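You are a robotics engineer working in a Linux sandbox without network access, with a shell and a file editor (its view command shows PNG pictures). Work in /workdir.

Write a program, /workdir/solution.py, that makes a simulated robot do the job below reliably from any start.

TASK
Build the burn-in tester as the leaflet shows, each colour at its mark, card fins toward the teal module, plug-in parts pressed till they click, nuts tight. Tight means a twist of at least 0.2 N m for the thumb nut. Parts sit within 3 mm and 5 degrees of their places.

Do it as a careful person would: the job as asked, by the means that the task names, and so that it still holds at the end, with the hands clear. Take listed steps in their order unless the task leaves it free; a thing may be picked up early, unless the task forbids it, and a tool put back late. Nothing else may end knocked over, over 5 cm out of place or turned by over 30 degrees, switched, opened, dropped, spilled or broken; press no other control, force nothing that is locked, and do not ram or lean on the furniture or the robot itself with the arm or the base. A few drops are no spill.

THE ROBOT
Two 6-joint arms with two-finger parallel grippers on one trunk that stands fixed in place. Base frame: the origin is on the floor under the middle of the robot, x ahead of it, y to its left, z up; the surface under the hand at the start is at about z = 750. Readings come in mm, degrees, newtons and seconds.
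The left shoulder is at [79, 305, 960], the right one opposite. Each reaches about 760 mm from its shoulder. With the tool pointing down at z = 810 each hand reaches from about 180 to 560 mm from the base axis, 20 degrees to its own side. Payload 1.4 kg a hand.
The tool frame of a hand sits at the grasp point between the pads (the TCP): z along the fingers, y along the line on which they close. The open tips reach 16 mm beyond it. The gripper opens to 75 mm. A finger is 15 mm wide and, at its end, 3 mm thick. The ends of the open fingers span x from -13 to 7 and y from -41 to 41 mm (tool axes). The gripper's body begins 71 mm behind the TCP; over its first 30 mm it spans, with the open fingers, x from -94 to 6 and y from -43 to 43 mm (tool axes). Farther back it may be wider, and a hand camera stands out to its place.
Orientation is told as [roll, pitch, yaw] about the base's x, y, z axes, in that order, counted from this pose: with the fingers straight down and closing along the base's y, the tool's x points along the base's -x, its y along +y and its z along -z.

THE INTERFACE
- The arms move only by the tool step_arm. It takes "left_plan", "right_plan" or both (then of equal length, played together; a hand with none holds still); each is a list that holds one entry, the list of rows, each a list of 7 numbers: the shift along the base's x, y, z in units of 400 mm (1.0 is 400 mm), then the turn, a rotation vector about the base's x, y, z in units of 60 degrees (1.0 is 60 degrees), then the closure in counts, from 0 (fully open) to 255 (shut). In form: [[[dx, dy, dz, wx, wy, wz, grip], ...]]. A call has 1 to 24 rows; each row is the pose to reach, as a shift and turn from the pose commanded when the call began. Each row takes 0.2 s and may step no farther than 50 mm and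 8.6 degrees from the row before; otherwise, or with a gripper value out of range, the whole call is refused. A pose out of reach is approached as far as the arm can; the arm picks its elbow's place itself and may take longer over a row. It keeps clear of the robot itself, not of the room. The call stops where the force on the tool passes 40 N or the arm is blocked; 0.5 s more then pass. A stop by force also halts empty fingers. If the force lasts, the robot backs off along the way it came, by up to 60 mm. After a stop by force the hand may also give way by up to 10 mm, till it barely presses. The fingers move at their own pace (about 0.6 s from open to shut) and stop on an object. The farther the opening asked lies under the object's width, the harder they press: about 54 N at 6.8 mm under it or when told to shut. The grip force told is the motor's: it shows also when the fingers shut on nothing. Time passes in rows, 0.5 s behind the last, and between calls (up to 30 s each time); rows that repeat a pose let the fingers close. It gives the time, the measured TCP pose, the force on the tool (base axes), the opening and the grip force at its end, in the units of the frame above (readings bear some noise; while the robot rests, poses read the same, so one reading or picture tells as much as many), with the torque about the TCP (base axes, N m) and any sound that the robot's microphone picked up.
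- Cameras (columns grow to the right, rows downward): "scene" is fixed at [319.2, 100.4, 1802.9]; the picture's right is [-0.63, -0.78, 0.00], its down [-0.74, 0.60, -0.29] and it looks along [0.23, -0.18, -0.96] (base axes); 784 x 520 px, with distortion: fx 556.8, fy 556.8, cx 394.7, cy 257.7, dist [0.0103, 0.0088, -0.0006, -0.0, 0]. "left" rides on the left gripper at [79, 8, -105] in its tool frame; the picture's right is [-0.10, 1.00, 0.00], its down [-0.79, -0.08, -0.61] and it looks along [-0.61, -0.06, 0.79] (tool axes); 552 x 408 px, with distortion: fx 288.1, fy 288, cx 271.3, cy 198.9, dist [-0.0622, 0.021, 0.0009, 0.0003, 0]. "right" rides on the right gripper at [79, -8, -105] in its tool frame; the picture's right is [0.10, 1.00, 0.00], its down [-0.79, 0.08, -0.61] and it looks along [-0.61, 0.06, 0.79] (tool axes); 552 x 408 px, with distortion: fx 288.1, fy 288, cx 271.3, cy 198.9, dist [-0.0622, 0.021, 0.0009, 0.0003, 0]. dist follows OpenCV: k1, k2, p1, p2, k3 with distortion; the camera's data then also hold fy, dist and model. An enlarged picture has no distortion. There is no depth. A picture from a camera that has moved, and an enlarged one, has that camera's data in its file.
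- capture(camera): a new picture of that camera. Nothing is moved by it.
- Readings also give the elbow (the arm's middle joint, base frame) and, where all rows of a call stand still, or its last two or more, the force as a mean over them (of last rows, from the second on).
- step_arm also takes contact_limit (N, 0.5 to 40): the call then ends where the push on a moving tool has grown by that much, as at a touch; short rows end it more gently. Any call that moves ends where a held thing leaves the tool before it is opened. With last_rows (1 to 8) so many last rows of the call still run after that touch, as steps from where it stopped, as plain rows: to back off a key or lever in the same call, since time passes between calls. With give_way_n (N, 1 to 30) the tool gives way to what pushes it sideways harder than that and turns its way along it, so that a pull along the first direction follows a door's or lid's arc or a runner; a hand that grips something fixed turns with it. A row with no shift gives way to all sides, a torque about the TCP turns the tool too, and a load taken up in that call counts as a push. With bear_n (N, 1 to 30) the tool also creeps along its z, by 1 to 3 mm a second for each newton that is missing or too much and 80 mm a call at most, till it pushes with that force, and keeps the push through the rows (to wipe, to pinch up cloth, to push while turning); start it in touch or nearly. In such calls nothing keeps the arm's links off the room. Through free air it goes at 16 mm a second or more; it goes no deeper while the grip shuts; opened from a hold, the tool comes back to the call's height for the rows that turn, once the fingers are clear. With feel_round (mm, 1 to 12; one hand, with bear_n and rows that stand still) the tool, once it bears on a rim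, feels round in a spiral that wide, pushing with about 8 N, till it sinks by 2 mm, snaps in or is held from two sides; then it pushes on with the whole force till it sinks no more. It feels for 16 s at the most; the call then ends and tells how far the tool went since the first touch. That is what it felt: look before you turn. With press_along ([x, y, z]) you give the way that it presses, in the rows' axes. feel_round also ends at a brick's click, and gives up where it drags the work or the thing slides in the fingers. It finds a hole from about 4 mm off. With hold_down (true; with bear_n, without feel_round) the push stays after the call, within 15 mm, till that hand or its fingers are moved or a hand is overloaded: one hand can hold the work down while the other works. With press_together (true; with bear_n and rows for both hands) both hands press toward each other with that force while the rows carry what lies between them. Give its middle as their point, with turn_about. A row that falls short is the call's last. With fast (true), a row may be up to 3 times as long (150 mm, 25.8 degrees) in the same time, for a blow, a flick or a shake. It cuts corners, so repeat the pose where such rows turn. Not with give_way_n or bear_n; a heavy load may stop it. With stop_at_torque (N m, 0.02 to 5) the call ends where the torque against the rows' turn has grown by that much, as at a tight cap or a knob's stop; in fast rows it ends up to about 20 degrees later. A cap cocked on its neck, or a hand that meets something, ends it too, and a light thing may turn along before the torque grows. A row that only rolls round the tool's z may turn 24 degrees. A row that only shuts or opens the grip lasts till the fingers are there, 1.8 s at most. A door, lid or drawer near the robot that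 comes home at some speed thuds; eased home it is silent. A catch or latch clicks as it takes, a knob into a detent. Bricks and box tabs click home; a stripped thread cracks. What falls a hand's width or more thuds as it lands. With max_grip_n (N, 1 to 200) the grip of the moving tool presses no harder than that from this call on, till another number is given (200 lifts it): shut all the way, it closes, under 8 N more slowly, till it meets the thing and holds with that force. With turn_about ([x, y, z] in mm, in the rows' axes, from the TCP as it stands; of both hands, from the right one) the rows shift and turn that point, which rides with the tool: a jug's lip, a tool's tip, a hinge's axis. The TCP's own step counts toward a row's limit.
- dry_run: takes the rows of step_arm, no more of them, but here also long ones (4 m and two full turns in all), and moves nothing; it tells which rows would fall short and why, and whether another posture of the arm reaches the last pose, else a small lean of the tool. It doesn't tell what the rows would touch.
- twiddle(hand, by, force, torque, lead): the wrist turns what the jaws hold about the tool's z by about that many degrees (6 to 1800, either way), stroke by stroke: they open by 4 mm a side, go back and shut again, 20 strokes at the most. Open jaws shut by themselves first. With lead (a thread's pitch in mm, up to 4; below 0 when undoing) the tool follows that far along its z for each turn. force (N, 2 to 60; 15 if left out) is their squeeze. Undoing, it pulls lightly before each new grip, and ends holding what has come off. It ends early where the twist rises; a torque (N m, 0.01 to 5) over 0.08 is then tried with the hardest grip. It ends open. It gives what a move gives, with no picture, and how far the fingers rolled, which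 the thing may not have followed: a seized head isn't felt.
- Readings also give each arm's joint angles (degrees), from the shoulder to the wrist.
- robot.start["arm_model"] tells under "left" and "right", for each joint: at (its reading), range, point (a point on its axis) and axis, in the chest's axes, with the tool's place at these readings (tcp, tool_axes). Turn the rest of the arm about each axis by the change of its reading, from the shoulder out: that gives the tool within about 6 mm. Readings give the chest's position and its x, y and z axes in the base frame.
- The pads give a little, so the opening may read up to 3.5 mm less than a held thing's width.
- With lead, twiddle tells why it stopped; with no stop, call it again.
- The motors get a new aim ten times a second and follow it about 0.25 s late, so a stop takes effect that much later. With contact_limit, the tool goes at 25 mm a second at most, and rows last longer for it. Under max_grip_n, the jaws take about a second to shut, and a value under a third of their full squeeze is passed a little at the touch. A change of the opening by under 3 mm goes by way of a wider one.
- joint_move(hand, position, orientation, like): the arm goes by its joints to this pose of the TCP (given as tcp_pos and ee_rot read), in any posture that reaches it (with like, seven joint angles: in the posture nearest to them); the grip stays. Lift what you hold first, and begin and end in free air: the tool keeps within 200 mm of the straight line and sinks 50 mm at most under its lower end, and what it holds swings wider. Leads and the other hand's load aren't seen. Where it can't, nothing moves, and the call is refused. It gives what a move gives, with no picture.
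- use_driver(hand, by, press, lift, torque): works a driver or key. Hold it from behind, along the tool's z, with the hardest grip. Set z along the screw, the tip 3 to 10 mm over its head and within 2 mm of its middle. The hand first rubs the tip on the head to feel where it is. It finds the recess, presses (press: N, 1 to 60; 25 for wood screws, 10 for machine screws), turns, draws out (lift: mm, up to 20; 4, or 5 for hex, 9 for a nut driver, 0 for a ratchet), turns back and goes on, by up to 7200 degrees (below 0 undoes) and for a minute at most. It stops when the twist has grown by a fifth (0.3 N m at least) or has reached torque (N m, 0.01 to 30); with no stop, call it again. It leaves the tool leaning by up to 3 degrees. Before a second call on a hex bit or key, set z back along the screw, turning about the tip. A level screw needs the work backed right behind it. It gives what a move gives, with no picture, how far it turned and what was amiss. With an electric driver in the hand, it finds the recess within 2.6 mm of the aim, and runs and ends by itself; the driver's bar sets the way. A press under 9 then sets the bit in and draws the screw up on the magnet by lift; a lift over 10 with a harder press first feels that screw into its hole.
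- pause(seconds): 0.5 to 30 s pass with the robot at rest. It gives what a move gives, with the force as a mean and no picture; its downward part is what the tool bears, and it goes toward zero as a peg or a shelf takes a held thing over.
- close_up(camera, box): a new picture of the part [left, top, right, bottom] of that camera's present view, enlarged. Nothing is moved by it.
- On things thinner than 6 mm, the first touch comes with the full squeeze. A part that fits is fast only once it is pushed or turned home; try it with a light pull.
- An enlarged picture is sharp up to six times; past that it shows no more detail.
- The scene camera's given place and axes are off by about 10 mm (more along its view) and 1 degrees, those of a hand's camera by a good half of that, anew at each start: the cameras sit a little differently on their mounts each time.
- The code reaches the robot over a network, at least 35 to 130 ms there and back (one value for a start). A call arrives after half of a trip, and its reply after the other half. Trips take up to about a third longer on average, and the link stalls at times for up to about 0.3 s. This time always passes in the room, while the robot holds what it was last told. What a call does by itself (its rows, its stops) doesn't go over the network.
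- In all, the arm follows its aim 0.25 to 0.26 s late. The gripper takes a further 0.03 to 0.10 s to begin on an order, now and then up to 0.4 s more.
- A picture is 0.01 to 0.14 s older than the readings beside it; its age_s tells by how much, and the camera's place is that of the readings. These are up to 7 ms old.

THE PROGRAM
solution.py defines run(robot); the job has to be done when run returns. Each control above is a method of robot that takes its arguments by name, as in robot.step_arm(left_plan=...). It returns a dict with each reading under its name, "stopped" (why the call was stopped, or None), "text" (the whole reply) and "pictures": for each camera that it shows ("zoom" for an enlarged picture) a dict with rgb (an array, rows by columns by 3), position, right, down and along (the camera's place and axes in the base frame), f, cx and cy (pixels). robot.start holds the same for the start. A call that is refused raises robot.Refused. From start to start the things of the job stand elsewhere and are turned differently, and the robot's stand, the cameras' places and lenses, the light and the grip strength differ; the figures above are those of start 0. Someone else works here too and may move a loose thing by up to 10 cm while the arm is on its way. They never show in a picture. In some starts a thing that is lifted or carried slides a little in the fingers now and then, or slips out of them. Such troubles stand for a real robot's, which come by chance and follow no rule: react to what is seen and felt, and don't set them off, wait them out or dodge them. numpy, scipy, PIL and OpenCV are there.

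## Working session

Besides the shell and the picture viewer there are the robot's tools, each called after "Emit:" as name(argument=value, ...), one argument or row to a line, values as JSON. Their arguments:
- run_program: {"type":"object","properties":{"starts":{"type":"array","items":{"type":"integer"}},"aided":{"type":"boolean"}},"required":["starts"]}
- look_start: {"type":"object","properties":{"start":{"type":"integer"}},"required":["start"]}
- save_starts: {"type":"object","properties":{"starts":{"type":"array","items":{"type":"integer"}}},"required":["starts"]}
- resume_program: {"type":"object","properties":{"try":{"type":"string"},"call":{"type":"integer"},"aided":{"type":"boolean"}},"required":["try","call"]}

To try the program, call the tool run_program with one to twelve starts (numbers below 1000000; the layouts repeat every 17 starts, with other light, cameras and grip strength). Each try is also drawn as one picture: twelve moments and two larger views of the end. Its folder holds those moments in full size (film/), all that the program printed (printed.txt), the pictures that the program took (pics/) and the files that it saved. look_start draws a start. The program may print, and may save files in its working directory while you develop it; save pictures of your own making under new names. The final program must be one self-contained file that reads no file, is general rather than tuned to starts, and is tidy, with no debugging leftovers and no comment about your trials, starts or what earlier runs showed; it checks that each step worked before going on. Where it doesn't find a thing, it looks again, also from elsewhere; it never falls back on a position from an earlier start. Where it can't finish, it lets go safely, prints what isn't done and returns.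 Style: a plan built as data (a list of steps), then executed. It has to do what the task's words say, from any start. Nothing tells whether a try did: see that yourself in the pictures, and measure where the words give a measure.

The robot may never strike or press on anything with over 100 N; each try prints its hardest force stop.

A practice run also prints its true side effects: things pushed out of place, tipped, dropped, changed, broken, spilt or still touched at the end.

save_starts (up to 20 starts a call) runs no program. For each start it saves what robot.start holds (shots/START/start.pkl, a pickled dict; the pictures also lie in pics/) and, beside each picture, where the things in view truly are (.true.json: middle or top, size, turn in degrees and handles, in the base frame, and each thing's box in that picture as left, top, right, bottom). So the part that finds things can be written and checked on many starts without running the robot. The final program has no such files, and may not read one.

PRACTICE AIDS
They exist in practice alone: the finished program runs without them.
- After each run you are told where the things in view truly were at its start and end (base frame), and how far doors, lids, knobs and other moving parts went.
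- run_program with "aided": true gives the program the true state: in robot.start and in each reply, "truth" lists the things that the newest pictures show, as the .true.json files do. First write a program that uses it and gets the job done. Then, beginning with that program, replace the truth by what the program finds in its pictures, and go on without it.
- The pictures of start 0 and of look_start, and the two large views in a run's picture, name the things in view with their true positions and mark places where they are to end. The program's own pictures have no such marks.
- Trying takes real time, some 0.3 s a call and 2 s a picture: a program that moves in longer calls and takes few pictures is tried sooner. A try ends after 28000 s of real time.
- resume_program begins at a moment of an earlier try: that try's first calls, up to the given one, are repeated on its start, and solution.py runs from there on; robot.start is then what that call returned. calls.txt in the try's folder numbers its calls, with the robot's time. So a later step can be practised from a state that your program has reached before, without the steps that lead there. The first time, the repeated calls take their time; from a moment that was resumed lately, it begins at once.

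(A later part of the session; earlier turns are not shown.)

```bash
cd /workdir; cat src/f_arm.py src/g_parts.py
```

```text
# ---------------------------------------------------------------- one arm

BASE, OFFSETS, MOUNT, SLACK = slice(0, 6), slice(6, 12), slice(12, 18), slice(18, 24)
SAFE_HEIGHT = TABLE + 122
STAND = (192.0, 868.0)  # a hand camera has to be farther ahead or higher than this
SILL = (245.0, 105.0)  # nearer than this, a hand has to keep so far from the wall, where a window sill stands out
STRIDE = 38.0
FRICTION = np.array([0.17, 0.35, 0.27, 0.25, 0.28, 0.22])  # degrees by which a moving joint trails its command
BIAS = np.array([4, 4, 4, 1, 1, 1])  # the most by which the hand is taken to sag from its command
STIFFNESS = np.array([1400, 1400, 1400, 180, 180, 180])  # N mm per degree
ERROR_SPREAD = np.r_[3, 3, 4, 0.2, 0.2, 0.2, 1, 2, 3, 4, 4, 4, 2, 2, 2, 0.8, 0.8, 0.8, 0.8, 0.8, 0.8, 0.15, 0.15, 0.15]


class Trouble(Exception):
    """A step did not work out."""


class Arm:
    """One arm and its camera. Its pose is that of the real fingers: the reading plus the estimated errors."""

    def __init__(self, robot, side):
        self.robot, self.side = robot, side
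        self.chain = Chain(robot.start['arm_model'][side], np.array([0, 0, 960.0]))
        self.errors = np.zeros(len(ERROR_SPREAD))
        self.travelled, self.clicks, self.barred = 0.0, 0, []
        self.adrift = False  # after a call was cut short, the commanded pose is only roughly known
        self.reading = None
        self.take(robot.start)
        self.command, self.aimed, (self.lead, self.bias), self.wall = self.reading, self.reading, np.zeros((2, 6)), -np.inf
        self.opening, self.held, self.grasp, self.gripped, self.in_hand = self.gap, None, None, None, None
        self.lens = View(robot.start['pictures'][side])
        self.given_camera = inv(self.reading) @ self.lens.pose
        self.camera = self.given_camera

    def take(self, reply):
        turn = Rotation.from_euler('xyz', reply[self.side + '_ee_rot'], degrees=True).as_matrix()
        before, self.reading = self.reading, pose(reply[self.side + '_tcp_pos'], turn @ DOWN)
        if before is not None:
            self.travelled += norm(between(before, self.reading) * (1, 1, 1, 3, 3, 3))
        self.gap = reply[self.side + '_finger_gap']
        self.force = np.array(reply[self.side + '_contact_force'])
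        self.torque = np.array(reply[self.side + '_torque'])
        self.text = reply.get('text', '')
        self.stopped = reply.get('stopped')
        self.clicks += 'snap' in self.text

    def _base(self):
        return nudged(pose((*self.chain.base, 960)), self.errors[BASE]) @ pose((*-self.chain.base, -960))

    def _bent(self, tool, offsets):
        angles = self.chain.inverse(tool)[0]
        return self.chain.forward(angles + offsets)[0] @ inv(self.chain.forward(angles)[0]) @ tool

    def real(self, reading):
        tool = self._base() @ self._bent(reading, self.errors[OFFSETS]) @ nudged(np.eye(4), self.errors[MOUNT])
        return nudged(tool, self.errors[SLACK])

    def nominal(self, tool):
        """The pose that a faultless arm would have at the joint angles of this real pose."""
        return inv(self._base()) @ nudged(tool, -self.errors[SLACK]) @ inv(nudged(np.eye(4), self.errors[MOUNT]))

    def reading_for(self, tool):
        return self._bent(self.nominal(tool), -self.errors[OFFSETS])

    @property
    def pose(self):
        return self.real(self.reading)

    def room(self, tool):
        """How far the pose is from the limits of the arm's stretch and joints, from the robot's stand and from the wall."""
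        angles, room = self.chain.inverse(self.nominal(tool))
        if room < 0:
            return room
        angles = angles - self.errors[OFFSETS]
        reading, joints, _ = self.chain.forward(angles)
        lens = apply(reading, self.given_camera[:3, 3])
        hand = apply(tool, HAND_BOUNDS)[:, :2] - (0, self.wall)
        aside = min(joints[2:, 1].min() - 50 - self.wall, hand[:, 1].min(), (hand - SILL).max(1).min())
        return min(room, self.chain.margin(angles), 2 * (lens[[0, 2]] - STAND).max(), aside)

    def outlines(self):
        """Convex pieces that hold the hand and the arm's links."""
        joints = self.chain.forward(self.chain.inverse(self.reading)[0])[1]
        return [apply(self.pose, gripper_points(self.gap, self.camera)),
                *((joints[link, None] + 48 * CUBE).reshape(-1, 3) for link in ([1, 2], [2, 3], [3, 5]))]

    def sensitivity(self, point):
        """How the hand's pose, taken about a point, changes with each of the errors."""
        tool, angles = self.pose, self.chain.inverse(self.reading)[0] + self.errors[OFFSETS]
        return np.hstack([lever(pose((*self.chain.base, 960)), point), self.chain.jacobian(angles, point),
                          lever(tool, point), lever(pose(tool[:3, 3]), point)])

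    def commands(self, path, stride, turn=7.0, bearing=(0, 0, 0)):
        """Poses to command that lead through the path in spite of the joints' friction, bearing with a force."""
        self.aimed, before, commands = self.reading, self.chain.inverse(self.reading)[0], []
        for goal in map(self.reading_for, path):
            twist = between(self.aimed, goal)
            count = max(1, int(np.ceil(max(norm(twist[:3]) / stride, norm(twist[3:]) / turn))))
            for row in steps(self.aimed, goal, count):
                angles = self.chain.inverse(row)[0]
                self.lead, before = np.clip(self.lead + 2 * (angles - before), -FRICTION, FRICTION), angles
                commands.append(self.strained(row, bearing))
            self.aimed = goal
        return commands

    def strained(self, reading, force):
        """The command under which the soft joints, held at the reading, bear on the pads with the force."""
        levers = self.chain.jacobian(self.chain.inverse(reading)[0], apply(reading, PAD))[:3]
        return nudged(self._bent(reading, self.lead + np.degrees(levers.T @ force) / STIFFNESS), self.bias)

    def learn_bias(self):
        """Takes the miss of a move through free air into later commands; a large one is put down to the commanded pose."""
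        miss = between(self.reading, self.aimed)
        bias = self.bias + 0.6 * miss
        if self.adrift or (np.abs(bias) > BIAS).any():
            log('  resync', self.side, miss, self.bias)
            self.bias, self.adrift = np.zeros(6), False
            self.command = self.strained(self.reading, np.zeros(3))
        else:
            log('  miss', self.side, miss, self.bias)
            self.bias = bias

    def encode(self, commands):
        closure = float(np.clip(255 * (1 - self.opening / OPEN), 0, 255))
        return [[[*map(float, between(self.command, c) / (400, 400, 400, 60, 60, 60)), closure] for c in commands]]

    def move(self, *path, stride=STRIDE, free=True, force=None, **options):
        """Follows the path in straight lines and ends bearing with the force; false if cut short."""
        if force is None:
            return move_together({self: path}, stride, free, **options)
        commands = self.commands(path, stride)
        return play({self: commands + steps(commands[-1], self.strained(self.reading_for(path[-1]), force), 2)}, **options)

    def push(self, force, goal=None):
        reading = self.reading if goal is None else self.reading_for(goal)
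        rows = steps(self.command, self.strained(reading, force), 3)
        done = play({self: rows})
        if not done and not self.stopped:
            self.command = rows[1]
        return done

    def twist(self, torque):
        """Adds so much torque about the upright, in N m, to what the hand bears with."""
        axes = self.chain.jacobian(self.chain.inverse(self.command)[0])[5]
        return play({self: steps(self.command, self._bent(self.command, 1000 * torque * axes / STIFFNESS), 2)})

    def roll(self, path, opening, turn, bearing=(0, 0, 0), **options):
        """Opens or shuts the fingers, then follows a path that mainly turns, by so many degrees a row."""
        self.opening = opening
        return play({self: [self.command, *self.commands(path, STRIDE, turn + 2, bearing)]}, fast=turn > 7, **options)

    def relax(self):
        """Takes the strain off the hand where it is."""
        self.lead = np.zeros(6)
        self.push(np.zeros(3))

    def grip(self, opening, **options):
        self.opening = opening
        return play({self: [self.command]}, **options)

    def grips(self, width):
        return -3.5 < self.gap - width < 1.5

    def sweep(self, start, goal):
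        """Poses from start to goal that swing round the shoulder with evenly turning wrist joints."""
        ends = np.array([self.chain.polar(p) for p in (start, goal)])
        change, twist = ends[1] - ends[0], between(start, goal)
        count = 1 + int(max(norm(twist[:3]) / 33, norm(twist[3:]) / 6, np.abs(change[3:]).max() / 7))
        return [self.chain.from_polar(ends[0] + change * (k + 1) / count) for k in range(count)]

    def inward(self, place):
        """The level direction from a place toward the shoulder."""
        return np.r_[self.chain.base - place[:2, 3], 0] / norm(self.chain.base - place[:2, 3])

    def eased(self, tool, room=12):
        """The pose tipped, or else drawn in, as little as it takes to lie well within reach."""
        inward = self.inward(tool)
        for draw in range(0, 200, 15):
            for tip in sorted(range(-30, 31, 2), key=abs):
                eased = nudged(tool, np.r_[draw * inward, tip * np.cross(Z, inward)])
                if self.room(eased) >= room:
                    return eased
        return tool

    def raised(self, tool):
        """The pose lifted till the hand and what it holds clear everything on the bench."""
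        points = gripper_points(max(self.opening, self.gap), self.camera)
        if self.held:
            points = np.r_[points, apply(self.in_hand, self.held.shape.corners)]
        eased = tool
        for _ in range(3):
            lift = SAFE_HEIGHT - apply(eased, points)[:, 2].min()
            tool = shifted(tool, Z * max(0.0, lift))
            eased = self.eased(tool)
        return eased

    def travel(self, goal):
        """Up, across and down to the goal."""
        start, end = self.raised(self.pose), self.raised(goal)
        if not self.move(start, *map(self.raised, self.sweep(start, end)), end, goal):
            if not self.held or self.grips(self.grasp.width):
                self.barred.append(goal)
            raise Trouble(f'the {self.side} arm was stopped on its way')
        if norm(between(self.pose, goal)[:3]) > 6:
            self.move(goal)

    def settle(self, goal, way, within=0.8, tries=3):
        """Arrives at the goal in short steps along the way, and again from there if it misses."""
        for _ in range(tries):
            self.move(shifted(goal, -way), shifted(goal, -way / 2), stride=10)
            self.move(goal)
            if norm(between(self.pose, goal)[:3] * (1, 1, 0.4)) < within:
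                break

    def look(self, points=None, zoom=3.0):
        """A picture from the hand camera, enlarged round the points, with the gripper blanked out."""
        if points is None:
            picture = self.robot.capture(camera=self.side)['pictures'][self.side]
        else:
            self.lens.pose = self.pose @ self.camera
            picture = enlarge(self.robot, self.side, self.lens, points, zoom)
        view = View(picture)
        self.reading = view.pose @ inv(self.given_camera)
        view.pose, view.gap = self.camera, self.gap
        view.blank(gripper_outlines(self.gap))
        view.pose = self.pose @ self.camera
        return view

    def find_fingers(self):
        """Measures where the camera sits by the fingers' outline at two openings; true if it matched."""
        views, self.camera = [], self.given_camera
        for opening in (40.0, OPEN):
            self.grip(opening)
            view = self.look(apply(self.pose, [(6, y, z) for y in (-62, 62) for z in (-25, 30)]))
            view.pose, view.blind = self.given_camera, view.blind * 0
            views.insert(0, view)
        fits = [fit_shape(views[::turn], Fingers, np.eye(4), scatter((10, 10, 10, 0.4, 0.3, 0.4)), (), 60, (12, 8, 5, 3, 2),
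                          pose(depth * self.given_camera[:3, 2])) for turn in (1, -1) for depth in (0, -10, 10, -20, 20)]
        best = max(fits, key=lambda fit: fit.share)
        self.camera = inv(best.pose) @ self.given_camera
        log(self.side, 'fingers', best.share, between(np.eye(4), best.pose))
        return best.share > 0.7


def play(commands, **options):
    """Sends each arm's commands, all arms together; false if a call was cut short."""
    rows = {arm: [] for arm in commands}
    for arm, poses in commands.items():
        for last, goal in zip([arm.command, *poses], poses):
            twist = between(last, goal)
            count = 1 + int(max(norm(twist[:3]) / 48, norm(twist[3:]) / 8.3) / (3 if options.get('fast') else 1))
            rows[arm] += steps(last, goal, count)
    count = max(map(len, rows.values()))
    for first in range(0, count, 24):
        parts = {arm: (r + r[-1:] * (count - len(r)))[first:first + 24] for arm, r in rows.items()}
        reply = next(iter(rows)).robot.step_arm(**{arm.side + '_plan': arm.encode(p) for arm, p in parts.items()}, **options)
        short = bool(reply['stopped']) or 'out of reach' in reply['text']
        for arm, part in parts.items():
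            arm.take(reply)
            arm.command = part[-1]
            if short:
                arm.command, arm.bias, arm.adrift = arm.reading, np.zeros(6), True
        if short:
            return False
    return True


def move_together(paths, stride=STRIDE, free=True, **options):
    """Leads each arm through its path; free says that nothing is touched on the way."""
    arrived = play({arm: arm.commands(path, stride) for arm, path in paths.items()}, **options)
    for arm in paths if arrived and free else ():
        arm.learn_bias()
    return arrived


def enlarge(robot, camera, whole, points, zoom):
    """A close-up of the camera's whole view that holds the points, enlarged by zoom at the most."""
    size, pixels = whole.size, whole.project(points)
    low, high = np.clip(pixels.min(0), 0, size), np.clip(pixels.max(0), 0, size)
    half = size * np.clip(((high - low) / size).max(), 1 / zoom, 1) / 2
    middle = np.clip((low + high) / 2, half, size - half)
    return robot.close_up(camera=camera, box=[int(v) for v in (*(middle - half), *(middle + half))])['pictures']['zoom']


# ---------------------------------------------------------------- things, grips and seats

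PRESSES = (9, 15, 21)  # N, one after the other till a part clicks
TILTS = (0, 6, 12, 18, 21, 24, 30, 35, 40, 44, 48, 51, 54)

# yaw of the closing line from the thing's y, height of the gripped point, width there, spare opening, cost,
# how far the tips reach past the point, and by how much the closing line may slope or stand askew
Grip = namedtuple('Grip', 'yaw height width spare cost depth cants swivels', defaults=(0, 8, (0,), (0,)))

# the colours by which a thing is spotted (None: its own), the width and height of that patch,
# its reach from the thing's middle and how well the colours have to match
Cue = namedtuple('Cue', 'looks width height slack least', defaults=(0.55,))

# entry is how far above its seat a part first meets the chassis, lies are the turns in which it rests on a table,
# and rescues are the grips that take it from any side once it has fallen
Kind = namedtuple('Kind', 'cue entry grips lies rescues', defaults=(0, (), (), ()))
UP, SIDE, END, OVER = (0, 0, 0), (90, 0, 0), (0, 90, 0), (180, 0, 0)
KINDS = {
    'chassis': Kind(Cue(['pcb'], 150, 14, 60, 0.4)),
    'card rack': Kind(Cue(['dark'], 60, 20, 70, 0.6)),
    'fan tray': Kind(Cue(['dark'], 45, 30, 70, 0.6)),
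    'fuse strip': Kind(Cue(['dark'], 30, 5, 80, 0.6), 0, [Grip(90, 9, 8.6, 14, 0, 4)]),
    'bar rest': Kind(Cue(['dark', 'grey'], 30, 15, 80, 0.6)),
    'module': Kind(Cue(None, 24, 20, 14), 5.5, [Grip(0, 16, 30, 16), Grip(90, 16, 52, 14, 12)],
                   (UP, SIDE, END, OVER), [Grip(0, 16, 30, 16, 30, 5), Grip(90, 16, 52, 14, 30, 5)]),
    'relay': Kind(Cue(None, 24, 28, 14), 5.5, [Grip(0, 22, 28, 16), Grip(90, 22, 21, 16)],
                  (UP, SIDE, END, OVER), [Grip(0, 21, 28, 16, 30, 5), Grip(90, 21, 21, 16, 30, 5)]),
    'fan': Kind(Cue(None, 30, 30, 30), 16, [Grip(0, 50, 60, 13), Grip(0, 57, 60, 13, 14), Grip(90, 50, 15, 16, 15)],
                (UP, END), [Grip(0, 46, 60, 13, 30, 4)]),
    'card': Kind(Cue(['dark'], 40, 10, 40), 25.8, [Grip(0, 58, 11.7, 12), Grip(90, 62.5, 47.6, 12, 40)],
                 ((92, 0, 0), (-84.5, 0, 0), OVER), [Grip(90, 58.5, 47.6, 12, 30, 3), Grip(0, 58.5, 11.7, 12, 30, 4)]),
    'fuse': Kind(Cue(None, 10, 5, 14), 7.5, [Grip(90, 21, 5.1, 12), Grip(0, 21, 18.8, 10, 25)],
                 (END, OVER), [Grip(0, 14, 18.8, 10, 30, 1), Grip(90, 14, 5.1, 12, 30, 3)]),
    'bar': Kind(Cue(None, 22, 9, 80), 19.4, [Grip(90, 9.5, 22, 16), Grip(90, 4.5, 23, 7, 0, 6.5, (-21, -19, -16, 16, 19, 21)),
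                                             Grip(90, 4.5, 23, 7, 40, 6.5, (-35, -31, -27, -24, 24, 27, 31, 35))],
                (UP,), [Grip(90, 8.5, 22, 14, 20, 4.5, (0,), (0, -15, 15, -25, 25, -35, 35, -45, 45))]),
    'nut': Kind(Cue(None, 24, 10, 14), 10.4, [Grip(0, 9, 24.5, 14, 0, 6, (0, -10, 10))],
                (UP, END, OVER), [Grip(0, 8.5, 24.5, 14, 30, 4)])}


class Thing:
    """A rigid thing and where it is believed to be; slot is its pose in the frame of its holder, if it has one."""

    def __init__(self, kind, shape, holder=None, slot=(0, 0, 0)):
        self.kind, self.shape, self.pose, self.holder, self.slot = kind, shape, None, holder, pose(slot)
        self.cue, self.entry, self.grips, lies, self.rescues = KINDS[kind]
        self.paint, self.strokes = PAINTS[shape.paint[0]], 0
        self.name = f'{self.paint} {kind}' if kind in KIT_PAINTS else kind
        self.turns, self.tilts = (range(0, 180, 15), (0,)) if kind == 'nut' else ((0,), TILTS)
        self.lies = [self.grounded(pose(-rot(lie) @ shape.middle, rot(lie)), 0) for lie in lies]
        self.astray, self.traces = False, []  # whether it may lie anyhow, and the places where to look for it then

    @property
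    def body(self):
        return self.shape, self.pose

    def corners(self, margin=0.0):
        return apply(self.pose, self.shape.middle + CUBE * ((self.shape.high - self.shape.low) / 2 + margin))

    def grounded(self, place, floor=TABLE):
        return shifted(place, Z * (floor - apply(place, self.shape.points)[:, 2].min()))

    def settled(self, place, within=6.0):
        """The pose without the slight lean that it shows against standing or against one of the lies."""
        middle, turn = (self.shape.lo[0] + self.shape.hi[0]) / 2.0, place[:3, :3]
        for lie in (np.eye(4), *self.lies):
            for twin in (lie, turned(lie, 180)):
                if lean_of(place @ inv(twin)) < within and (twin is lie or self.kind != 'card'):
                    turn = rot(Z * yaw_of(place @ inv(twin))) @ twin[:3, :3]
        return pose(apply(place, middle) - turn @ middle, turn)


def make_kit():
    """The chassis, the holders and the parts, in the order in which they are looked for."""
    rack, tray = Thing('card rack', rack_shape()), Thing('fan tray', fan_tray_shape())
    strip, rest = Thing('fuse strip', fuse_strip_shape()), Thing('bar rest', bar_rest_shape())
    kit = [Thing('chassis', chassis_shape(KIT_PAINTS)), rack, tray, strip, rest, Thing('bar', bar_shape(), rest, (0, 0, 12))]
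    kit += [Thing('card', card_shape(paint), rack, (0, 64 - 32 * k, 4)) for k, paint in enumerate(KIT_PAINTS['card'])]
    kit += [Thing('fuse', fuse_shape(paint), strip, (0, 72 - 36 * k, 4)) for k, paint in enumerate(KIT_PAINTS['fuse'])]
    kit += [Thing('module', module_shape(paint)) for paint in KIT_PAINTS['module']]
    for y in (48, -48):
        kit += [Thing('fan', fan_shape(), tray, (0, y, 4)), Thing('relay', relay_shape()), Thing('nut', nut_shape())]
    return kit


# the seats of each kind of part in the chassis' frame, from +y to -y, the kinds in the leaflet's order
SEATS = {'module': [(-45, y, PCB) for y in (106, -106)], 'relay': [(58, y, PCB) for y in (106, -106)],
         'fan': [(71, y, PCB) for y in (36, -36)], 'card': [(12, y, PCB + 1.4) for y in ROW],
         'fuse': [(-57.7, y, PCB + 0.4) for y in ROW], 'bar': [(12, 0, POST_TOP)],
         'nut': [(*post, POST_TOP + 9) for post in POSTS]}
```

```bash
cd /workdir; cat src/h_cell.py src/i_plan.py
```

```text
# ---------------------------------------------------------------- the two arms, the cameras and the chassis

PARKED = {'left': pose((200, 400, 960), aim(10, 0)), 'right': pose((200, -360, 960), aim(-10, 0))}


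class Cell:
    """Keeps the arms' errors and the chassis' place in one Kalman filter, fed by the hand cameras."""

    def __init__(self, robot):
        self.robot = robot
        self.arms = {side: Arm(robot, side) for side in ('left', 'right')}
        self.things, self.marks, self.walls, self.front = make_kit(), dict(KIT_PAINTS), [], 0.0
        self.chassis = self.things[0]
        self.covariance = np.diag(np.r_[ERROR_SPREAD, ERROR_SPREAD, 15, 15, 1.5] ** 2)
        self.scene = View(robot.start['pictures']['scene'])
        self.given_scene = self.scene.pose

    def of_kind(self, kind):
        return [thing for thing in self.things if thing.kind == kind]

    def contents(self, holder):
        return [thing for thing in self.things if thing.holder is holder]

    def put(self, thing, place):
        """Notes where a thing is, and with it what stands in it."""
        thing.pose = place
        for part in self.contents(thing):
            part.pose = place @ part.slot

    def bodies(self, *left_out):
        return [t.body for t in self.things if t.pose is not None and t not in left_out]

    def obstacles(self, *left_out):
        return self.bodies(*left_out) + self.walls

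    def park(self, *working):
        """Takes the arms out of the way, but for the working ones."""
        for side, arm in self.arms.items():
            if arm not in working and norm(between(arm.pose, PARKED[side])[:3]) > 50:
                arm.travel(PARKED[side])

    def overview(self, points=None, zoom=6.0):
        """A picture from the scene camera, enlarged round the points, with the arms blanked out."""
        view = View(self.robot.capture(camera='scene')['pictures']['scene'] if points is None
                    else enlarge(self.robot, 'scene', self.scene, points, zoom))
        view.pose = self.scene.pose @ inv(self.given_scene) @ view.pose
        view.blank([piece for arm in self.arms.values() for piece in arm.outlines()])
        return view

    def loosen_chassis(self, shift, turn):
        self.covariance[-3:, -3:] += np.diag(np.square([shift, shift, turn]))

    def sight_chassis(self, arm, view):
        """Fits the chassis in a hand picture and updates the filter; the view's pose follows."""
        own = np.arange(24) + 24 * (arm.side == 'right')
        kept = np.ones(len(self.covariance))
        kept[own[SLACK]] = np.exp(-arm.travelled / 120) * (0.8 if arm.travelled > 1 else 1)
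        self.covariance *= np.outer(kept, kept)
        self.covariance[own[SLACK], own[SLACK]] += (1 - kept[own[SLACK]] ** 2) * ERROR_SPREAD[SLACK] ** 2
        arm.errors[SLACK] *= kept[own[SLACK]]
        arm.travelled, view.pose = 0.0, arm.pose @ arm.camera

        others = self.bodies(self.chassis) + ([(arm.held.shape, arm.pose @ arm.in_hand)] if arm.held else [])
        place = self.chassis.pose
        model = np.zeros((6, len(kept)))
        model[:, own], model[[0, 1, 5], [-3, -2, -1]] = -arm.sensitivity(place[:3, 3]), 1
        for slid in (0.0, 8.0):
            covariance = self.covariance + np.diag(np.r_[np.zeros(48), slid, slid, slid / 4] ** 2)
            expected = model @ covariance @ model.T
            fit = search_shape([view], self.chassis.shape, place, expected, others, good=0.7, tries=8)
            if fit.share < 0.55 or fit.count < 80:
                log(arm.side, 'chassis FAILED', fit.share, fit.count, between(place, fit.pose))
                continue
            noise = np.linalg.inv(fit.information + 1e-4 * np.eye(6)) + np.diag(np.square([0.15] * 3 + [0.06] * 3))
            surprise = between(place, fit.pose) @ np.linalg.solve(expected + noise, between(place, fit.pose))
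            log(arm.side, 'chassis', fit.share, fit.count, between(place, fit.pose), surprise)
            if surprise < (80 if slid else 30):
                break
        else:
            return False
        self.covariance = covariance
        seen = inv(view.pose) @ fit.pose
        start, change = (np.r_[self.arms['left'].errors, self.arms['right'].errors, place[:2, 3], yaw_of(place)],
                         np.zeros(len(kept)))
        for _ in range(3):
            model[:, own] = -arm.sensitivity(self.chassis.pose[:3, 3])
            gain = self.covariance @ model.T @ np.linalg.inv(model @ self.covariance @ model.T + noise)
            change = gain @ (between(self.chassis.pose, view.pose @ seen) + model @ change)
            state = start + change
            self.arms['left'].errors, self.arms['right'].errors = state[:24], state[24:48]
            self.put(self.chassis, flat(*state[48:]))
            view.pose = arm.pose @ arm.camera
        self.covariance -= gain @ model @ self.covariance
        self.covariance = (self.covariance + self.covariance.T) / 2
        return True


# ---------------------------------------------------------------- choosing grasps

STANDOFF = 55.0
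DRAG = 65.0
PINCH = Grip(0, 8.4, 10, 8, 0, -6, (-64, 64))
WORK_X, WORK_Y = 398.0, -45.0  # where the chassis has to stand for upright hands to reach both studs
STEEP_TILTS = (*range(0, 30, 6), *range(30, 55), 58, 62, 66, 70)

# a pose of a part, how far it is lifted from there, by how much the fingers open there at the most,
# how hard it is pressed there and whether the closing line is levelled for it
Station = namedtuple('Station', 'pose lift spare press level', defaults=(25, OPEN, 0, False))


class Grasp:
    """A pose of the tool in the part's frame; level is that pose once the shut fingers have set the part square."""

    def __init__(self, arm, grip, turn, tilt, cant=0.0, swivel=0.0, rough=False):
        self.arm, self.tilt, self.cant, self.width = arm, tilt, cant, grip.width
        self.rough = rough or bool(cant)  # the fingertips may graze what the part lies on
        self.opening = min(OPEN, grip.width + grip.spare + 0.7 * abs(swivel))
        self.pose, self.level = (pose(Z * grip.height, rot(Z * (grip.yaw + turn + yaw)) @ rot(X * slope) @ aim(0, tilt))
                                 @ pose(Z * (grip.depth - TIP)) for slope, yaw in ((cant, swivel), (0, 0)))
        self.cost = grip.cost + abs(cant) + abs(swivel) + (0 if rough else 0.5 * abs(tilt - 12))

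    def like(self, other):
        return self.arm is other.arm and norm(rotvec(self.pose @ inv(other.pose))) < 10

    def suits(self, lie):
        """Whether the gripper clears the table when the part lies on it that way."""
        tool = flat(0, 0) @ lie @ self.level
        return tool[2, 2] < -0.3 and crowding_cost(self.arm, tool, self.opening, [], -1.5) < np.inf


def grasps_of(part, arms, exact=True):
    """The grasps that are good for fitting the part or, if not exact, at least for moving it."""
    grasps = [Grasp(arm, grip, turn + flip, tilt, cant) for arm in arms for grip in part.grips for turn in part.turns
              for flip in (0, 180) for tilt in (part.tilts if exact else STEEP_TILTS)
              for cant in grip.cants if not (exact and cant)]
    if part.astray and not (exact and part.kind in ('bar', 'nut')):
        tilts = range(-42, 61, 2) if exact or part.kind == 'bar' else range(-180, 180, 2)
        grasps += [Grasp(arm, shallower, flip, tilt, 0, swivel, True) for arm in arms for grip in part.rescues
                   for shallower in (grip, grip._replace(cost=grip.cost + 12, depth=grip.depth - 2))
                   for flip in (0, 180) for tilt in tilts for swivel in grip.swivels]
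    return grasps


def reach_cost(arm, tool, station):
    """How hard it is for the arm to get to the tool's pose, to press there and to get away; infinite if it can't."""
    room = arm.room(tool) if tool[2, 2] < -0.2 else 0
    least = room if room < 3 else min(room, arm.room(shifted(tool, Z * station.lift)), arm.room(tool @ pose(-Z * STANDOFF)))
    if least < (7 if station.press else 3):
        return np.inf
    pressing = arm.room(arm.real(arm.strained(arm.reading_for(tool), -Z * station.press))) if station.press else room
    barred = sum(norm(between(tool, goal) * (1, 1, 1, 6, 6, 6)) < 100 for goal in arm.barred)
    return max(0.0, 35 - room) ** 2 / 25 + 5 * max(0.0, 10 - least) + max(0.0, -pressing) + 60 * barred


def crowding_cost(arm, tool, opening, bodies, least):
    """How near the gripper comes to other things there and on its way there; infinite if it hits them."""
    points = gripper_points(opening, arm.camera)
    tips = points[:, 2] > -12
    near = clearance(apply(tool, points[tips]), bodies)
    if near <= least:
        return np.inf
    far = clearance(np.r_[apply(tool, points[~tips]), apply(tool @ pose(-Z * STANDOFF), points)], bodies)
    return np.inf if far < 1.5 else 3 * max(0.0, 2.5 - near) + 2 * max(0.0, 10 - far) + 10 * max(0.0, 3 - far)


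def rank(grasps, stations, bodies):
    """Cost and grasp, cheapest first, of those that work at every station."""
    queue = [(grasp.cost, k, 0) for k, grasp in enumerate(grasps)]
    heapq.heapify(queue)
    while queue:
        cost, k, checks = heapq.heappop(queue)
        grasp, station = grasps[k], stations[checks % len(stations)]
        tool = station.pose @ (grasp.level if station.level else grasp.pose)
        if checks == 2 * len(stations):
            yield cost, grasp
            continue
        if checks < len(stations):
            cost += reach_cost(grasp.arm, tool, station)
        else:
            opening = min(grasp.opening, grasp.width + station.spare)
            cost += crowding_cost(grasp.arm, tool, opening, bodies, -2.0 if grasp.cant else -1.0 if grasp.rough else 0.3)
        if cost < np.inf:
            heapq.heappush(queue, (cost, k, checks + 1))


def best_grasp(grasps, stations, bodies):
    return next(rank(grasps, stations, bodies), (np.inf, None))


def workable(grasps, stations, bodies, count, lie):
    """The cheapest few grasps, unlike each other, that suit the lie and work at the stations."""
    found = []
    for _, grasp in rank([grasp for grasp in grasps if grasp.suits(lie)], stations, bodies):
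        if not any(map(grasp.like, found)):
            found.append(grasp)
        if len(found) == count:
            break
    return found


def sparse(grasps, lie):
    """Those of the grasps, unlike each other, that suit the lie."""
    found = []
    for grasp in sorted(grasps, key=lambda grasp: grasp.cost):
        if grasp.suits(lie) and not any(map(grasp.like, found)):
            found.append(grasp)
    return found


def free_spots(cell, part, lie, near):
    """For each spot on the front of the bench, the nearest first, the part's poses in that lie that have room round them."""
    spots, bodies = np.mgrid[290:561:30, -430:351:30].reshape(2, -1).T, cell.obstacles(part)
    outline = apply(lie, part.shape.corners)
    low, high = outline.min(0) - 28, outline.max(0) + 28
    footprint = np.mgrid[low[0]:high[0]:8j, low[1]:high[1]:12j, 10:11].reshape(3, -1).T
    for spot in sorted(spots, key=lambda spot: norm(spot - near)):
        places = [flat(*spot, yaw) for yaw in range(0, 360, 15)]
        yield [place @ lie for place in places if apply(place, footprint)[:, 0].min() > cell.front + 15
               and clearance(apply(place, footprint), bodies) > 8]


def plan_move(cell, part, lie, firsts, seconds, onward):
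    """The cost, a first grasp and a place where it lays the part in that lie, for a second grasp to take it onward."""
    origin, bodies, best = Station(part.pose), cell.obstacles(part), (np.inf, None, None)
    firsts = workable(firsts, [origin], bodies, 4, lie)
    seconds = workable(seconds, onward, bodies, 8, lie) if onward else sparse(seconds, lie)
    if firsts and seconds:
        bases = [grasps[0].arm.chain.base for grasps in (firsts, seconds if onward else firsts)]
        least = best_grasp(firsts, [origin], bodies)[0] + (best_grasp(seconds, onward, bodies)[0] if onward else 60)
        for tried, places in enumerate(free_spots(cell, part, lie, np.mean(bases, axis=0) * (0, 1) + (380, 0))):
            for place in places:
                cost, first = best_grasp(firsts, [origin, Station(shifted(place, Z * 3), level=True)], bodies)
                if cost < best[0]:
                    cost += best_grasp(seconds, [Station(place), *onward], bodies)[0]
                    best = min(best, (cost, first, place), key=itemgetter(0))
            if best[0] < least + 5 + tried / 2:
                break
    return best


def plan_staging(cell, part, arms, goal):
    """A grasp that takes the part and a place to lay it down, from which it reaches the goal in the fewest further moves."""
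    movers, bodies = grasps_of(part, cell.arms.values(), False), cell.obstacles(part)
    wanted, onward = grasps_of(part, arms), [goal]
    lies = list(part.lies if part.astray else part.lies[:1])
    while lies:
        lies.sort(key=lambda lie: not (workable(wanted, onward, bodies, 1, lie) if onward else sparse(wanted, lie)))
        lie = lies.pop(0)
        _, grasp, place = plan_move(cell, part, lie, movers, wanted, onward)
        if grasp:
            return grasp, place
        if not (onward and lies and part.kind in ('card', 'fuse') and workable(wanted, onward, bodies, 1, lies[0])):
            wanted, onward = [grasp for grasp in movers if grasp.rough and grasp.suits(lie)] + wanted * (not onward), []
    return None, None


def plan_dragging(cell, part):
    """A grasp on the near edge of a nut's rim, with the hand on its side for the sake of reach."""
    grasps = [Grasp(arm, PINCH, turn, 0, cant) for arm in cell.arms.values() for turn in range(0, 360, 4) for cant in PINCH.cants]
    for _, grasp in rank(grasps, [Station(part.pose, 12)], cell.obstacles(part)):
        way = [shifted(part.pose, DRAG * share * grasp.arm.inward(part.pose)) for share in (0.5, 1)]
        if best_grasp([grasp], [Station(place, 12) for place in way], cell.obstacles(part))[1]:
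            return grasp
    return None


def find_lane(cell):
    """The least room on the roomiest way that brings the chassis to where both arms can work, and that way."""
    chassis = cell.chassis
    (x, y), yaw = chassis.pose[:2, 3], yaw_of(chassis.pose)
    xs, ys = np.linspace(x, WORK_X, int(abs(x - WORK_X) / 10) + 2), y + np.arange(-120, 121, 4.0)
    points = np.concatenate([apply(t.pose, t.shape.points[::3]) for t in cell.things
                             if t.pose is not None and chassis not in (t, t.holder)])
    aside = np.abs(points[:, 1] - ys[:, None]) - chassis.shape.high[1]
    room = np.array([np.maximum(np.abs(points[:, 0] - x) - chassis.shape.high[0], aside).min(1) for x in xs])
    penalty = np.maximum(35 - room, 0) ** 2 / 10 + 20 * np.maximum(8 - room, 0) ** 2
    swerve = np.where(np.abs(ys - ys[:, None]) < 13, (ys - ys[:, None]) ** 2 / 8, np.inf)
    cost, origins = np.where(ys == y, 0, np.inf), []
    for row in penalty[1:]:
        origins.append((cost + swerve).argmin(1))
        cost = (cost + swerve).min(1) + row
    columns = [(cost + 4 * penalty[-1] + (ys - WORK_Y) ** 2 / 100).argmin()]
    for origin in origins[:0:-1]:
        columns.insert(0, origin[columns[0]])
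    way = [flat(*stop) for stop in zip(xs[1:], ys[columns], np.linspace(yaw, 0, len(columns) + 1)[1:])]
    return room[np.arange(1, len(xs)), columns].min(), way
```

```bash
cd /workdir; cat src/j_survey.py
```

```text
# ---------------------------------------------------------------- finding things on the table

BENCH = np.array([(200, -600), (850, 440)])
LOOKS = {'pcb': 'pcb', 'black': 'dark', 'card': 'dark', 'teal': 'teal', 'grey': 'grey', 'steel': 'grey',
         'blue': 'blue', 'brass': 'brass', **dict.fromkeys(('purple', 'red', 'orange', 'yellow', 'green'), 'gaudy')}


def colour_maps(view):
    """For each way that a thing can look, how much each pixel of the view looks that way."""
    hue, saturation, value = np.moveaxis(cv2.cvtColor(view.smooth / 255, cv2.COLOR_RGB2HSV), 2, 0)

    def ramp(values, zero, one):
        return np.clip((values - zero) / (one - zero), 0, 1)

    def near(wanted, width):
        return ramp(np.abs(wrap(hue - wanted)), 1.5 * width, width)

    wooden = (near(42, 18) > 0.5) & (saturation > 0.1) & (value > 0.35)
    tint, light = (np.median(channel[wooden]) if wooden.any() else 1.0 for channel in (saturation, value))
    vivid, bright, glare = ramp(saturation, 0.28, 0.45) * ramp(value, 0.1, 0.2), value / light, ramp(value, 0.9, 0.97)
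    maps = {'pcb': near(140, 22) * vivid, 'teal': near(180, 13) * vivid, 'blue': near(225, 14) * ramp(saturation, 0.4, 0.55),
            'gaudy': ramp(saturation - near(42, 18) * (tint - 0.1), 0.2, 0.35) * ramp(bright, 0.35, 0.55) * (1 - near(205, 30)),
            'dark': ramp(bright, 0.6, 0.45) * ramp(saturation * bright, 0.22, 0.14),
            'grey': np.maximum(near(215, 50), ramp(saturation, 0.12, 0.06) * (1 - glare))
            * ramp(saturation, 0.38, 0.28) * ramp(bright, 0.35, 0.5),
            'brass': near(42, 12) * ramp(saturation, tint + 0.1, tint + 0.2) * ramp(bright, 1.0, 0.85)}
    maps['wood'] = near(42, 18) * ramp(saturation + 0.05 * glare, 0.04, 0.1) * ramp(bright, 0.45, 0.65) * (1 - maps['brass'])
    return {name: m.astype(np.float32) for name, m in maps.items()}


def paint_over(view, bodies, corner, size):
    """Which paint (1 + its index) covers each pixel of a window of the view."""
    canvas, solids = np.zeros(size[::-1], np.uint8), []
    ring = np.array([(np.cos(a), np.sin(a), z) for a in np.arange(12) * np.pi / 6 for z in (-1, 1)])
    for shape, place in bodies:
        for lo, hi, axis, paint in zip(shape.lo, shape.hi, shape.axis, shape.paint):
            points = apply(place, (lo + hi) / 2 + (ring if axis == 2 else CUBE) * (hi - lo) / 2)
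            solids.append((points[:, 2].max(), paint, points))
    for _, paint, points in sorted(solids, key=lambda solid: solid[0]):
        outline = cv2.convexHull(np.rint(8 * (view.project(points) - corner)).astype(np.int32))
        cv2.fillConvexPoly(canvas, outline, int(paint) + 1, shift=3)
    return canvas


def match_colours(view, maps, bodies, place, slack):
    """Slides the bodies (given in the frame of place) by up to slack mm to where the colours suit them best."""
    placed = [(shape, place @ offset) for shape, offset in bodies]
    pixels = view.project(np.concatenate([apply(p, shape.corners) for shape, p in placed]))
    scale = view.f / norm(place[:3, 3] - view.pose[:3, 3])
    rim, slack = int(6 * scale) + 1, int(slack * scale) + 1
    corner = pixels.min(0).astype(int) - rim
    size = np.minimum(pixels.max(0).astype(int) + rim + 1 - corner, 2 * view.size)
    canvas = paint_over(view, placed, corner, size)
    halo = cv2.dilate(canvas, np.ones((2 * rim - 1,) * 2, np.uint8)) > 0
    halo &= canvas == 0
    weights = {'wood': 0.4 * halo / max(halo.sum(), 1)}
    for index in np.unique(canvas[canvas > 0]):
        look = LOOKS.get(PAINTS[index - 1])
        if look:
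            weights[look] = weights.get(look, 0) + (canvas == index)
    total = sum(np.sqrt(w.sum()) for look, w in weights.items() if look != 'wood') + 1e-6
    score = 0
    for look, weight in weights.items():
        if look != 'wood':
            weight = np.sqrt(weight.sum()) / total * (weight / weight.sum() - 0.5 * halo / max(halo.sum(), 1))
        window = cv2.warpAffine(maps[look], np.c_[np.eye(2), slack - corner], tuple(map(int, size + 2 * slack)))
        score = score + cv2.matchTemplate(window, weight.astype(np.float32), cv2.TM_CCORR)
    _, best, _, spot = cv2.minMaxLoc(score)
    middle = apply(placed[0][1], placed[0][0].middle)
    return best / 1.4, shifted(place, view.on_plane(view.project(middle) + spot - slack, middle[2])[0] - middle)


def seeds(view, image, width, height, count):
    """Places where a patch of that width stands out most in the image."""
    scale = view.f / norm(view.pose[:3, 3] - (550, -100, TABLE))
    blur, found = max(0.8, width * scale / 3), []
    image = cv2.GaussianBlur(image, (0, 0), blur) - 0.8 * cv2.blur(image, (int(9 * blur),) * 2)
    for _ in range(count):
        _, peak, _, spot = cv2.minMaxLoc(image)
        if peak > 0.04:
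            cv2.circle(image, spot, int(max(width, 25) * scale), 0, -1)
            found.append(view.on_plane(np.array(spot, float), TABLE + height)[0, :2])
    return found


def bench_maps(view):
    """The colour maps of a whole view, without what lies beyond the bench or is bulkier than the kit's things."""
    maps = colour_maps(view)
    area = np.zeros_like(view.blind)
    corners = view.project([(x, y, TABLE) for x in BENCH[:, 0] for y in BENCH[:, 1]])
    cv2.fillConvexPoly(area, cv2.convexHull(np.clip(corners, -9999, 9999).astype(np.int32)), 1)
    radius = 65 * view.f / norm(view.pose[:3, 3] - (550, -100, TABLE))
    foreign = cv2.blur(maps['wood'] + maps['pcb'], (int(radius / 2),) * 2) < 0.5
    cores = cv2.distanceTransform(foreign.astype(np.uint8), cv2.DIST_L2, 5) > radius
    bulky = cv2.distanceTransform(1 - cores.astype(np.uint8), cv2.DIST_L2, 5) < radius + 2
    return {look: image * (area & ~bulky & (view.blind == 0)) for look, image in maps.items()}


def erase(view, maps, bodies):
    """Takes things that are accounted for out of the maps."""
    covered = cv2.dilate(paint_over(view, bodies, (0, 0), view.size), np.ones((3, 3), np.uint8)) > 0
    for look, image in maps.items():
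        image[covered] = 0.7 * (look == 'wood')


def best_match(view, maps, bodies, places, slack):
    return max((match_colours(view, maps, bodies, place, slack) for place in places), key=itemgetter(0))


def locate(cell, thing, look, view, maps, spread=(2, 2, 1.5, 0.3, 0.3, 3)):
    """The pose of a thing, with what stands in it, at the likeliest spot that a close-up bears out; and that close-up."""
    bodies = [(thing.shape, np.eye(4))] + [(part.shape, part.slot) for part in cell.contents(thing)]
    shape, cue, before = joined(bodies), thing.cue, 0.0 if thing.pose is None else yaw_of(thing.pose)
    yaws = np.arange(-84, 90, 12) * (thing.kind != 'nut')
    spots = seeds(view, sum(maps[look] for look in cue.looks or [LOOKS.get(thing.paint, 'grey')]), cue.width, cue.height, 9)
    options = [best_match(view, maps, bodies, [flat(*spot, yaw) for yaw in set(yaws)], cue.slack) for spot in spots]
    if thing.pose is not None:
        score, place = match_colours(view, maps, bodies, thing.pose, 8)
        options.append((score + 0.08, place))
    best = 0.0, None
    for rough, place in sorted(options, key=itemgetter(0), reverse=True)[:3]:
        if rough < 0.3 or best[0] > rough + 0.55:
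            break
        close = look(apply(place, shape.middle + CUBE * ((shape.high - shape.low) / 2 + 25)))
        score, place = best_match(close, colour_maps(close), bodies, [turned(place, yaw / 3) for yaw in set(yaws)], 12)
        fit = search_shape([close], shape, place, scatter(spread), good=0.6, tries=5)
        log('  locate', thing.name, rough, score, fit.share, fit.count, between(flat(0, 0), fit.pose))
        keep('locate ' + thing.name, close, bodies=[(shape, fit.pose)])
        if score > 0.35 and fit.share > 0.3:
            best = max(best, (score + fit.share, (turned(fit.pose, 180 * round((before - yaw_of(fit.pose)) / 180)), close)), key=itemgetter(0))
    return best[1] or (None, None)


def best_order(paints, colours):
    """The order of the paints that suits the colours best; colours that are not numbers have no say."""
    def hue(colour):
        return np.divide(colour, np.sum(colour) + 1.0)

    misfit = {paint: np.nan_to_num([norm(hue(COLOURS[paint]) - hue(c)) for c in colours]) for paint in paints}
    return min(permutations(paints), key=lambda order: sum(misfit[paint][k] for k, paint in enumerate(order)))


def sort_contents(cell, holder, view):
    """Tells by their colours which part stands in which of a holder's slots."""
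    parts = cell.contents(holder)
    if len({part.paint for part in parts}) > 1:
        slots = [part.slot for part in parts]
        tops = np.array([apply(part.pose, Z * part.shape.high[2]) for part in parts])
        for slot, paint in zip(slots, best_order([part.paint for part in parts], view.colours(tops, []))):
            part = next(part for part in parts if part.paint == paint)
            parts.remove(part)
            part.slot = slot
        cell.put(holder, holder.pose)


def search(cell, look, things, known):
    """Looks for the things with one camera; gives those that it did not find."""
    view, missing = look(), []
    maps = bench_maps(view)
    keep('whole', view)
    erase(view, maps, [t.body for lead in known for t in (lead, *cell.contents(lead))])
    for thing in things:
        place, close = locate(cell, thing, look, view, maps)
        if place is None:
            missing.append(thing)
            continue
        level = flat(*place[:2, 3], yaw_of(place) * (thing.kind != 'nut'))
        if thing is not cell.chassis:
            cell.put(thing, level)
            sort_contents(cell, thing, close)
        elif norm(between(thing.pose, level) * (1, 1, 0, 0, 0, 2)) > 7:
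            cell.put(thing, level)
            cell.loosen_chassis(5, 1.5)
        erase(view, maps, [t.body for t in (thing, *cell.contents(thing))])
    return missing


def lookouts(cell):
    """Moves the arms to one pose after another from which a hand camera overlooks the bench."""
    for x, y, yaw in ((420, 300, 0), (420, 200, 35), (250, 300, 0), (250, 200, 50)):
        for arm, side in ((cell.arms['right'], -1), (cell.arms['left'], 1)):
            cell.park(arm)
            arm.travel(arm.eased(pose((x, side * y, TABLE + 260), aim(-side * yaw, 0))))
            yield arm


def survey(cell):
    """Finds all that is not in a hand or a holder, with the hand cameras where the scene camera fails."""
    cell.park()
    held = [arm.held for arm in cell.arms.values()]
    things = [thing for thing in cell.things if thing.holder is None and thing not in held]
    missing = search(cell, cell.overview, things, [])
    poses = lookouts(cell)
    while any(thing.pose is None or thing.grips or cell.contents(thing) for thing in missing):
        arm = next(poses, None)
        if arm is None:
            break
        missing = search(cell, arm.look, missing, [thing for thing in things if thing not in missing])
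    for thing in missing:
        if thing.pose is None:
            raise Trouble(f'the {thing.name} is nowhere to be seen')


def measure_bench(cell):
    """Notes the bench's front edge, and takes its right edge for a wall."""
    view = cell.overview()
    grid = np.moveaxis(np.mgrid[100:800:5, -800:300:5, TABLE:TABLE + 1], 0, -1)[:, :, 0]
    pixels = view.project(grid).astype(np.float32)
    wood = cv2.remap(colour_maps(view)['wood'] * (view.blind == 0), pixels[..., 0], pixels[..., 1], cv2.INTER_LINEAR) > 0.6
    cell.front, right = grid[np.argmax(wood.mean(1) > 0.15), np.argmax(wood.mean(0) > 0.3), :2]
    cell.walls = [(Shape([box('grey', (0, 1000), (-300, 0), (0, 500))], 100), flat(0, right - 5))]
    cell.arms['right'].wall = right - 5
    log('bench', cell.front, right)


def spot_chassis(cell):
    """The chassis' pose by the scene camera, as far as that camera's place is known."""
    cell.park()
    view = cell.overview()
    seen = locate(cell, cell.chassis, cell.overview, view, bench_maps(view), (6, 6, 12, 0.8, 0.8, 3))[0]
    if seen is None:
        raise Trouble('the chassis is nowhere to be seen')
    return seen


def find_chassis(cell):
    """Finds the chassis, and by it the errors of the arms and the cameras; reads its marks."""
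    seen = spot_chassis(cell)
    cell.put(cell.chassis, flat(*seen[:2, 3], yaw_of(seen)))
    cell.loosen_chassis(10, 1)
    colours = {kind: [] for kind in MARKS}
    for arm, side in ((cell.arms['right'], -1), (cell.arms['left'], 1)):
        cell.park(arm)
        sightings = 0
        for x, y, z, yaw, tilt in ((-190, 110, 140, -35, 5), (-130, 20, 130, 10, 25), (-70, 130, 150, -60, 25)):
            arm.travel(arm.eased(cell.chassis.pose @ pose((x, side * y, z), aim(side * yaw, tilt)), 15))
            if not sightings and not arm.find_fingers():
                continue
            view = arm.look()
            if cell.sight_chassis(arm, view):
                sightings += 1
                for kind, points in MARKS.items():
                    colours[kind].append(view.colours(apply(cell.chassis.pose, points), [cell.chassis.body]))
        if sightings < 2:
            raise Trouble(f'the {arm.side} hand camera does not make out the chassis')
    for kind, samples in colours.items():
        cell.marks[kind] = best_order(KIT_PAINTS[kind], np.ma.median(np.ma.masked_invalid(samples), axis=0).filled(np.nan))
    log('marks', cell.marks)
    cell.chassis.shape = chassis_shape(cell.marks)
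    again = spot_chassis(cell)
    if norm(between(seen, again)[:2]) > 6:
        raise Trouble('the chassis has moved')
    cell.scene.pose = cell.chassis.pose @ inv(again) @ cell.scene.pose
    log('chassis', between(flat(0, 0), cell.chassis.pose), between(cell.given_scene, cell.scene.pose))
```

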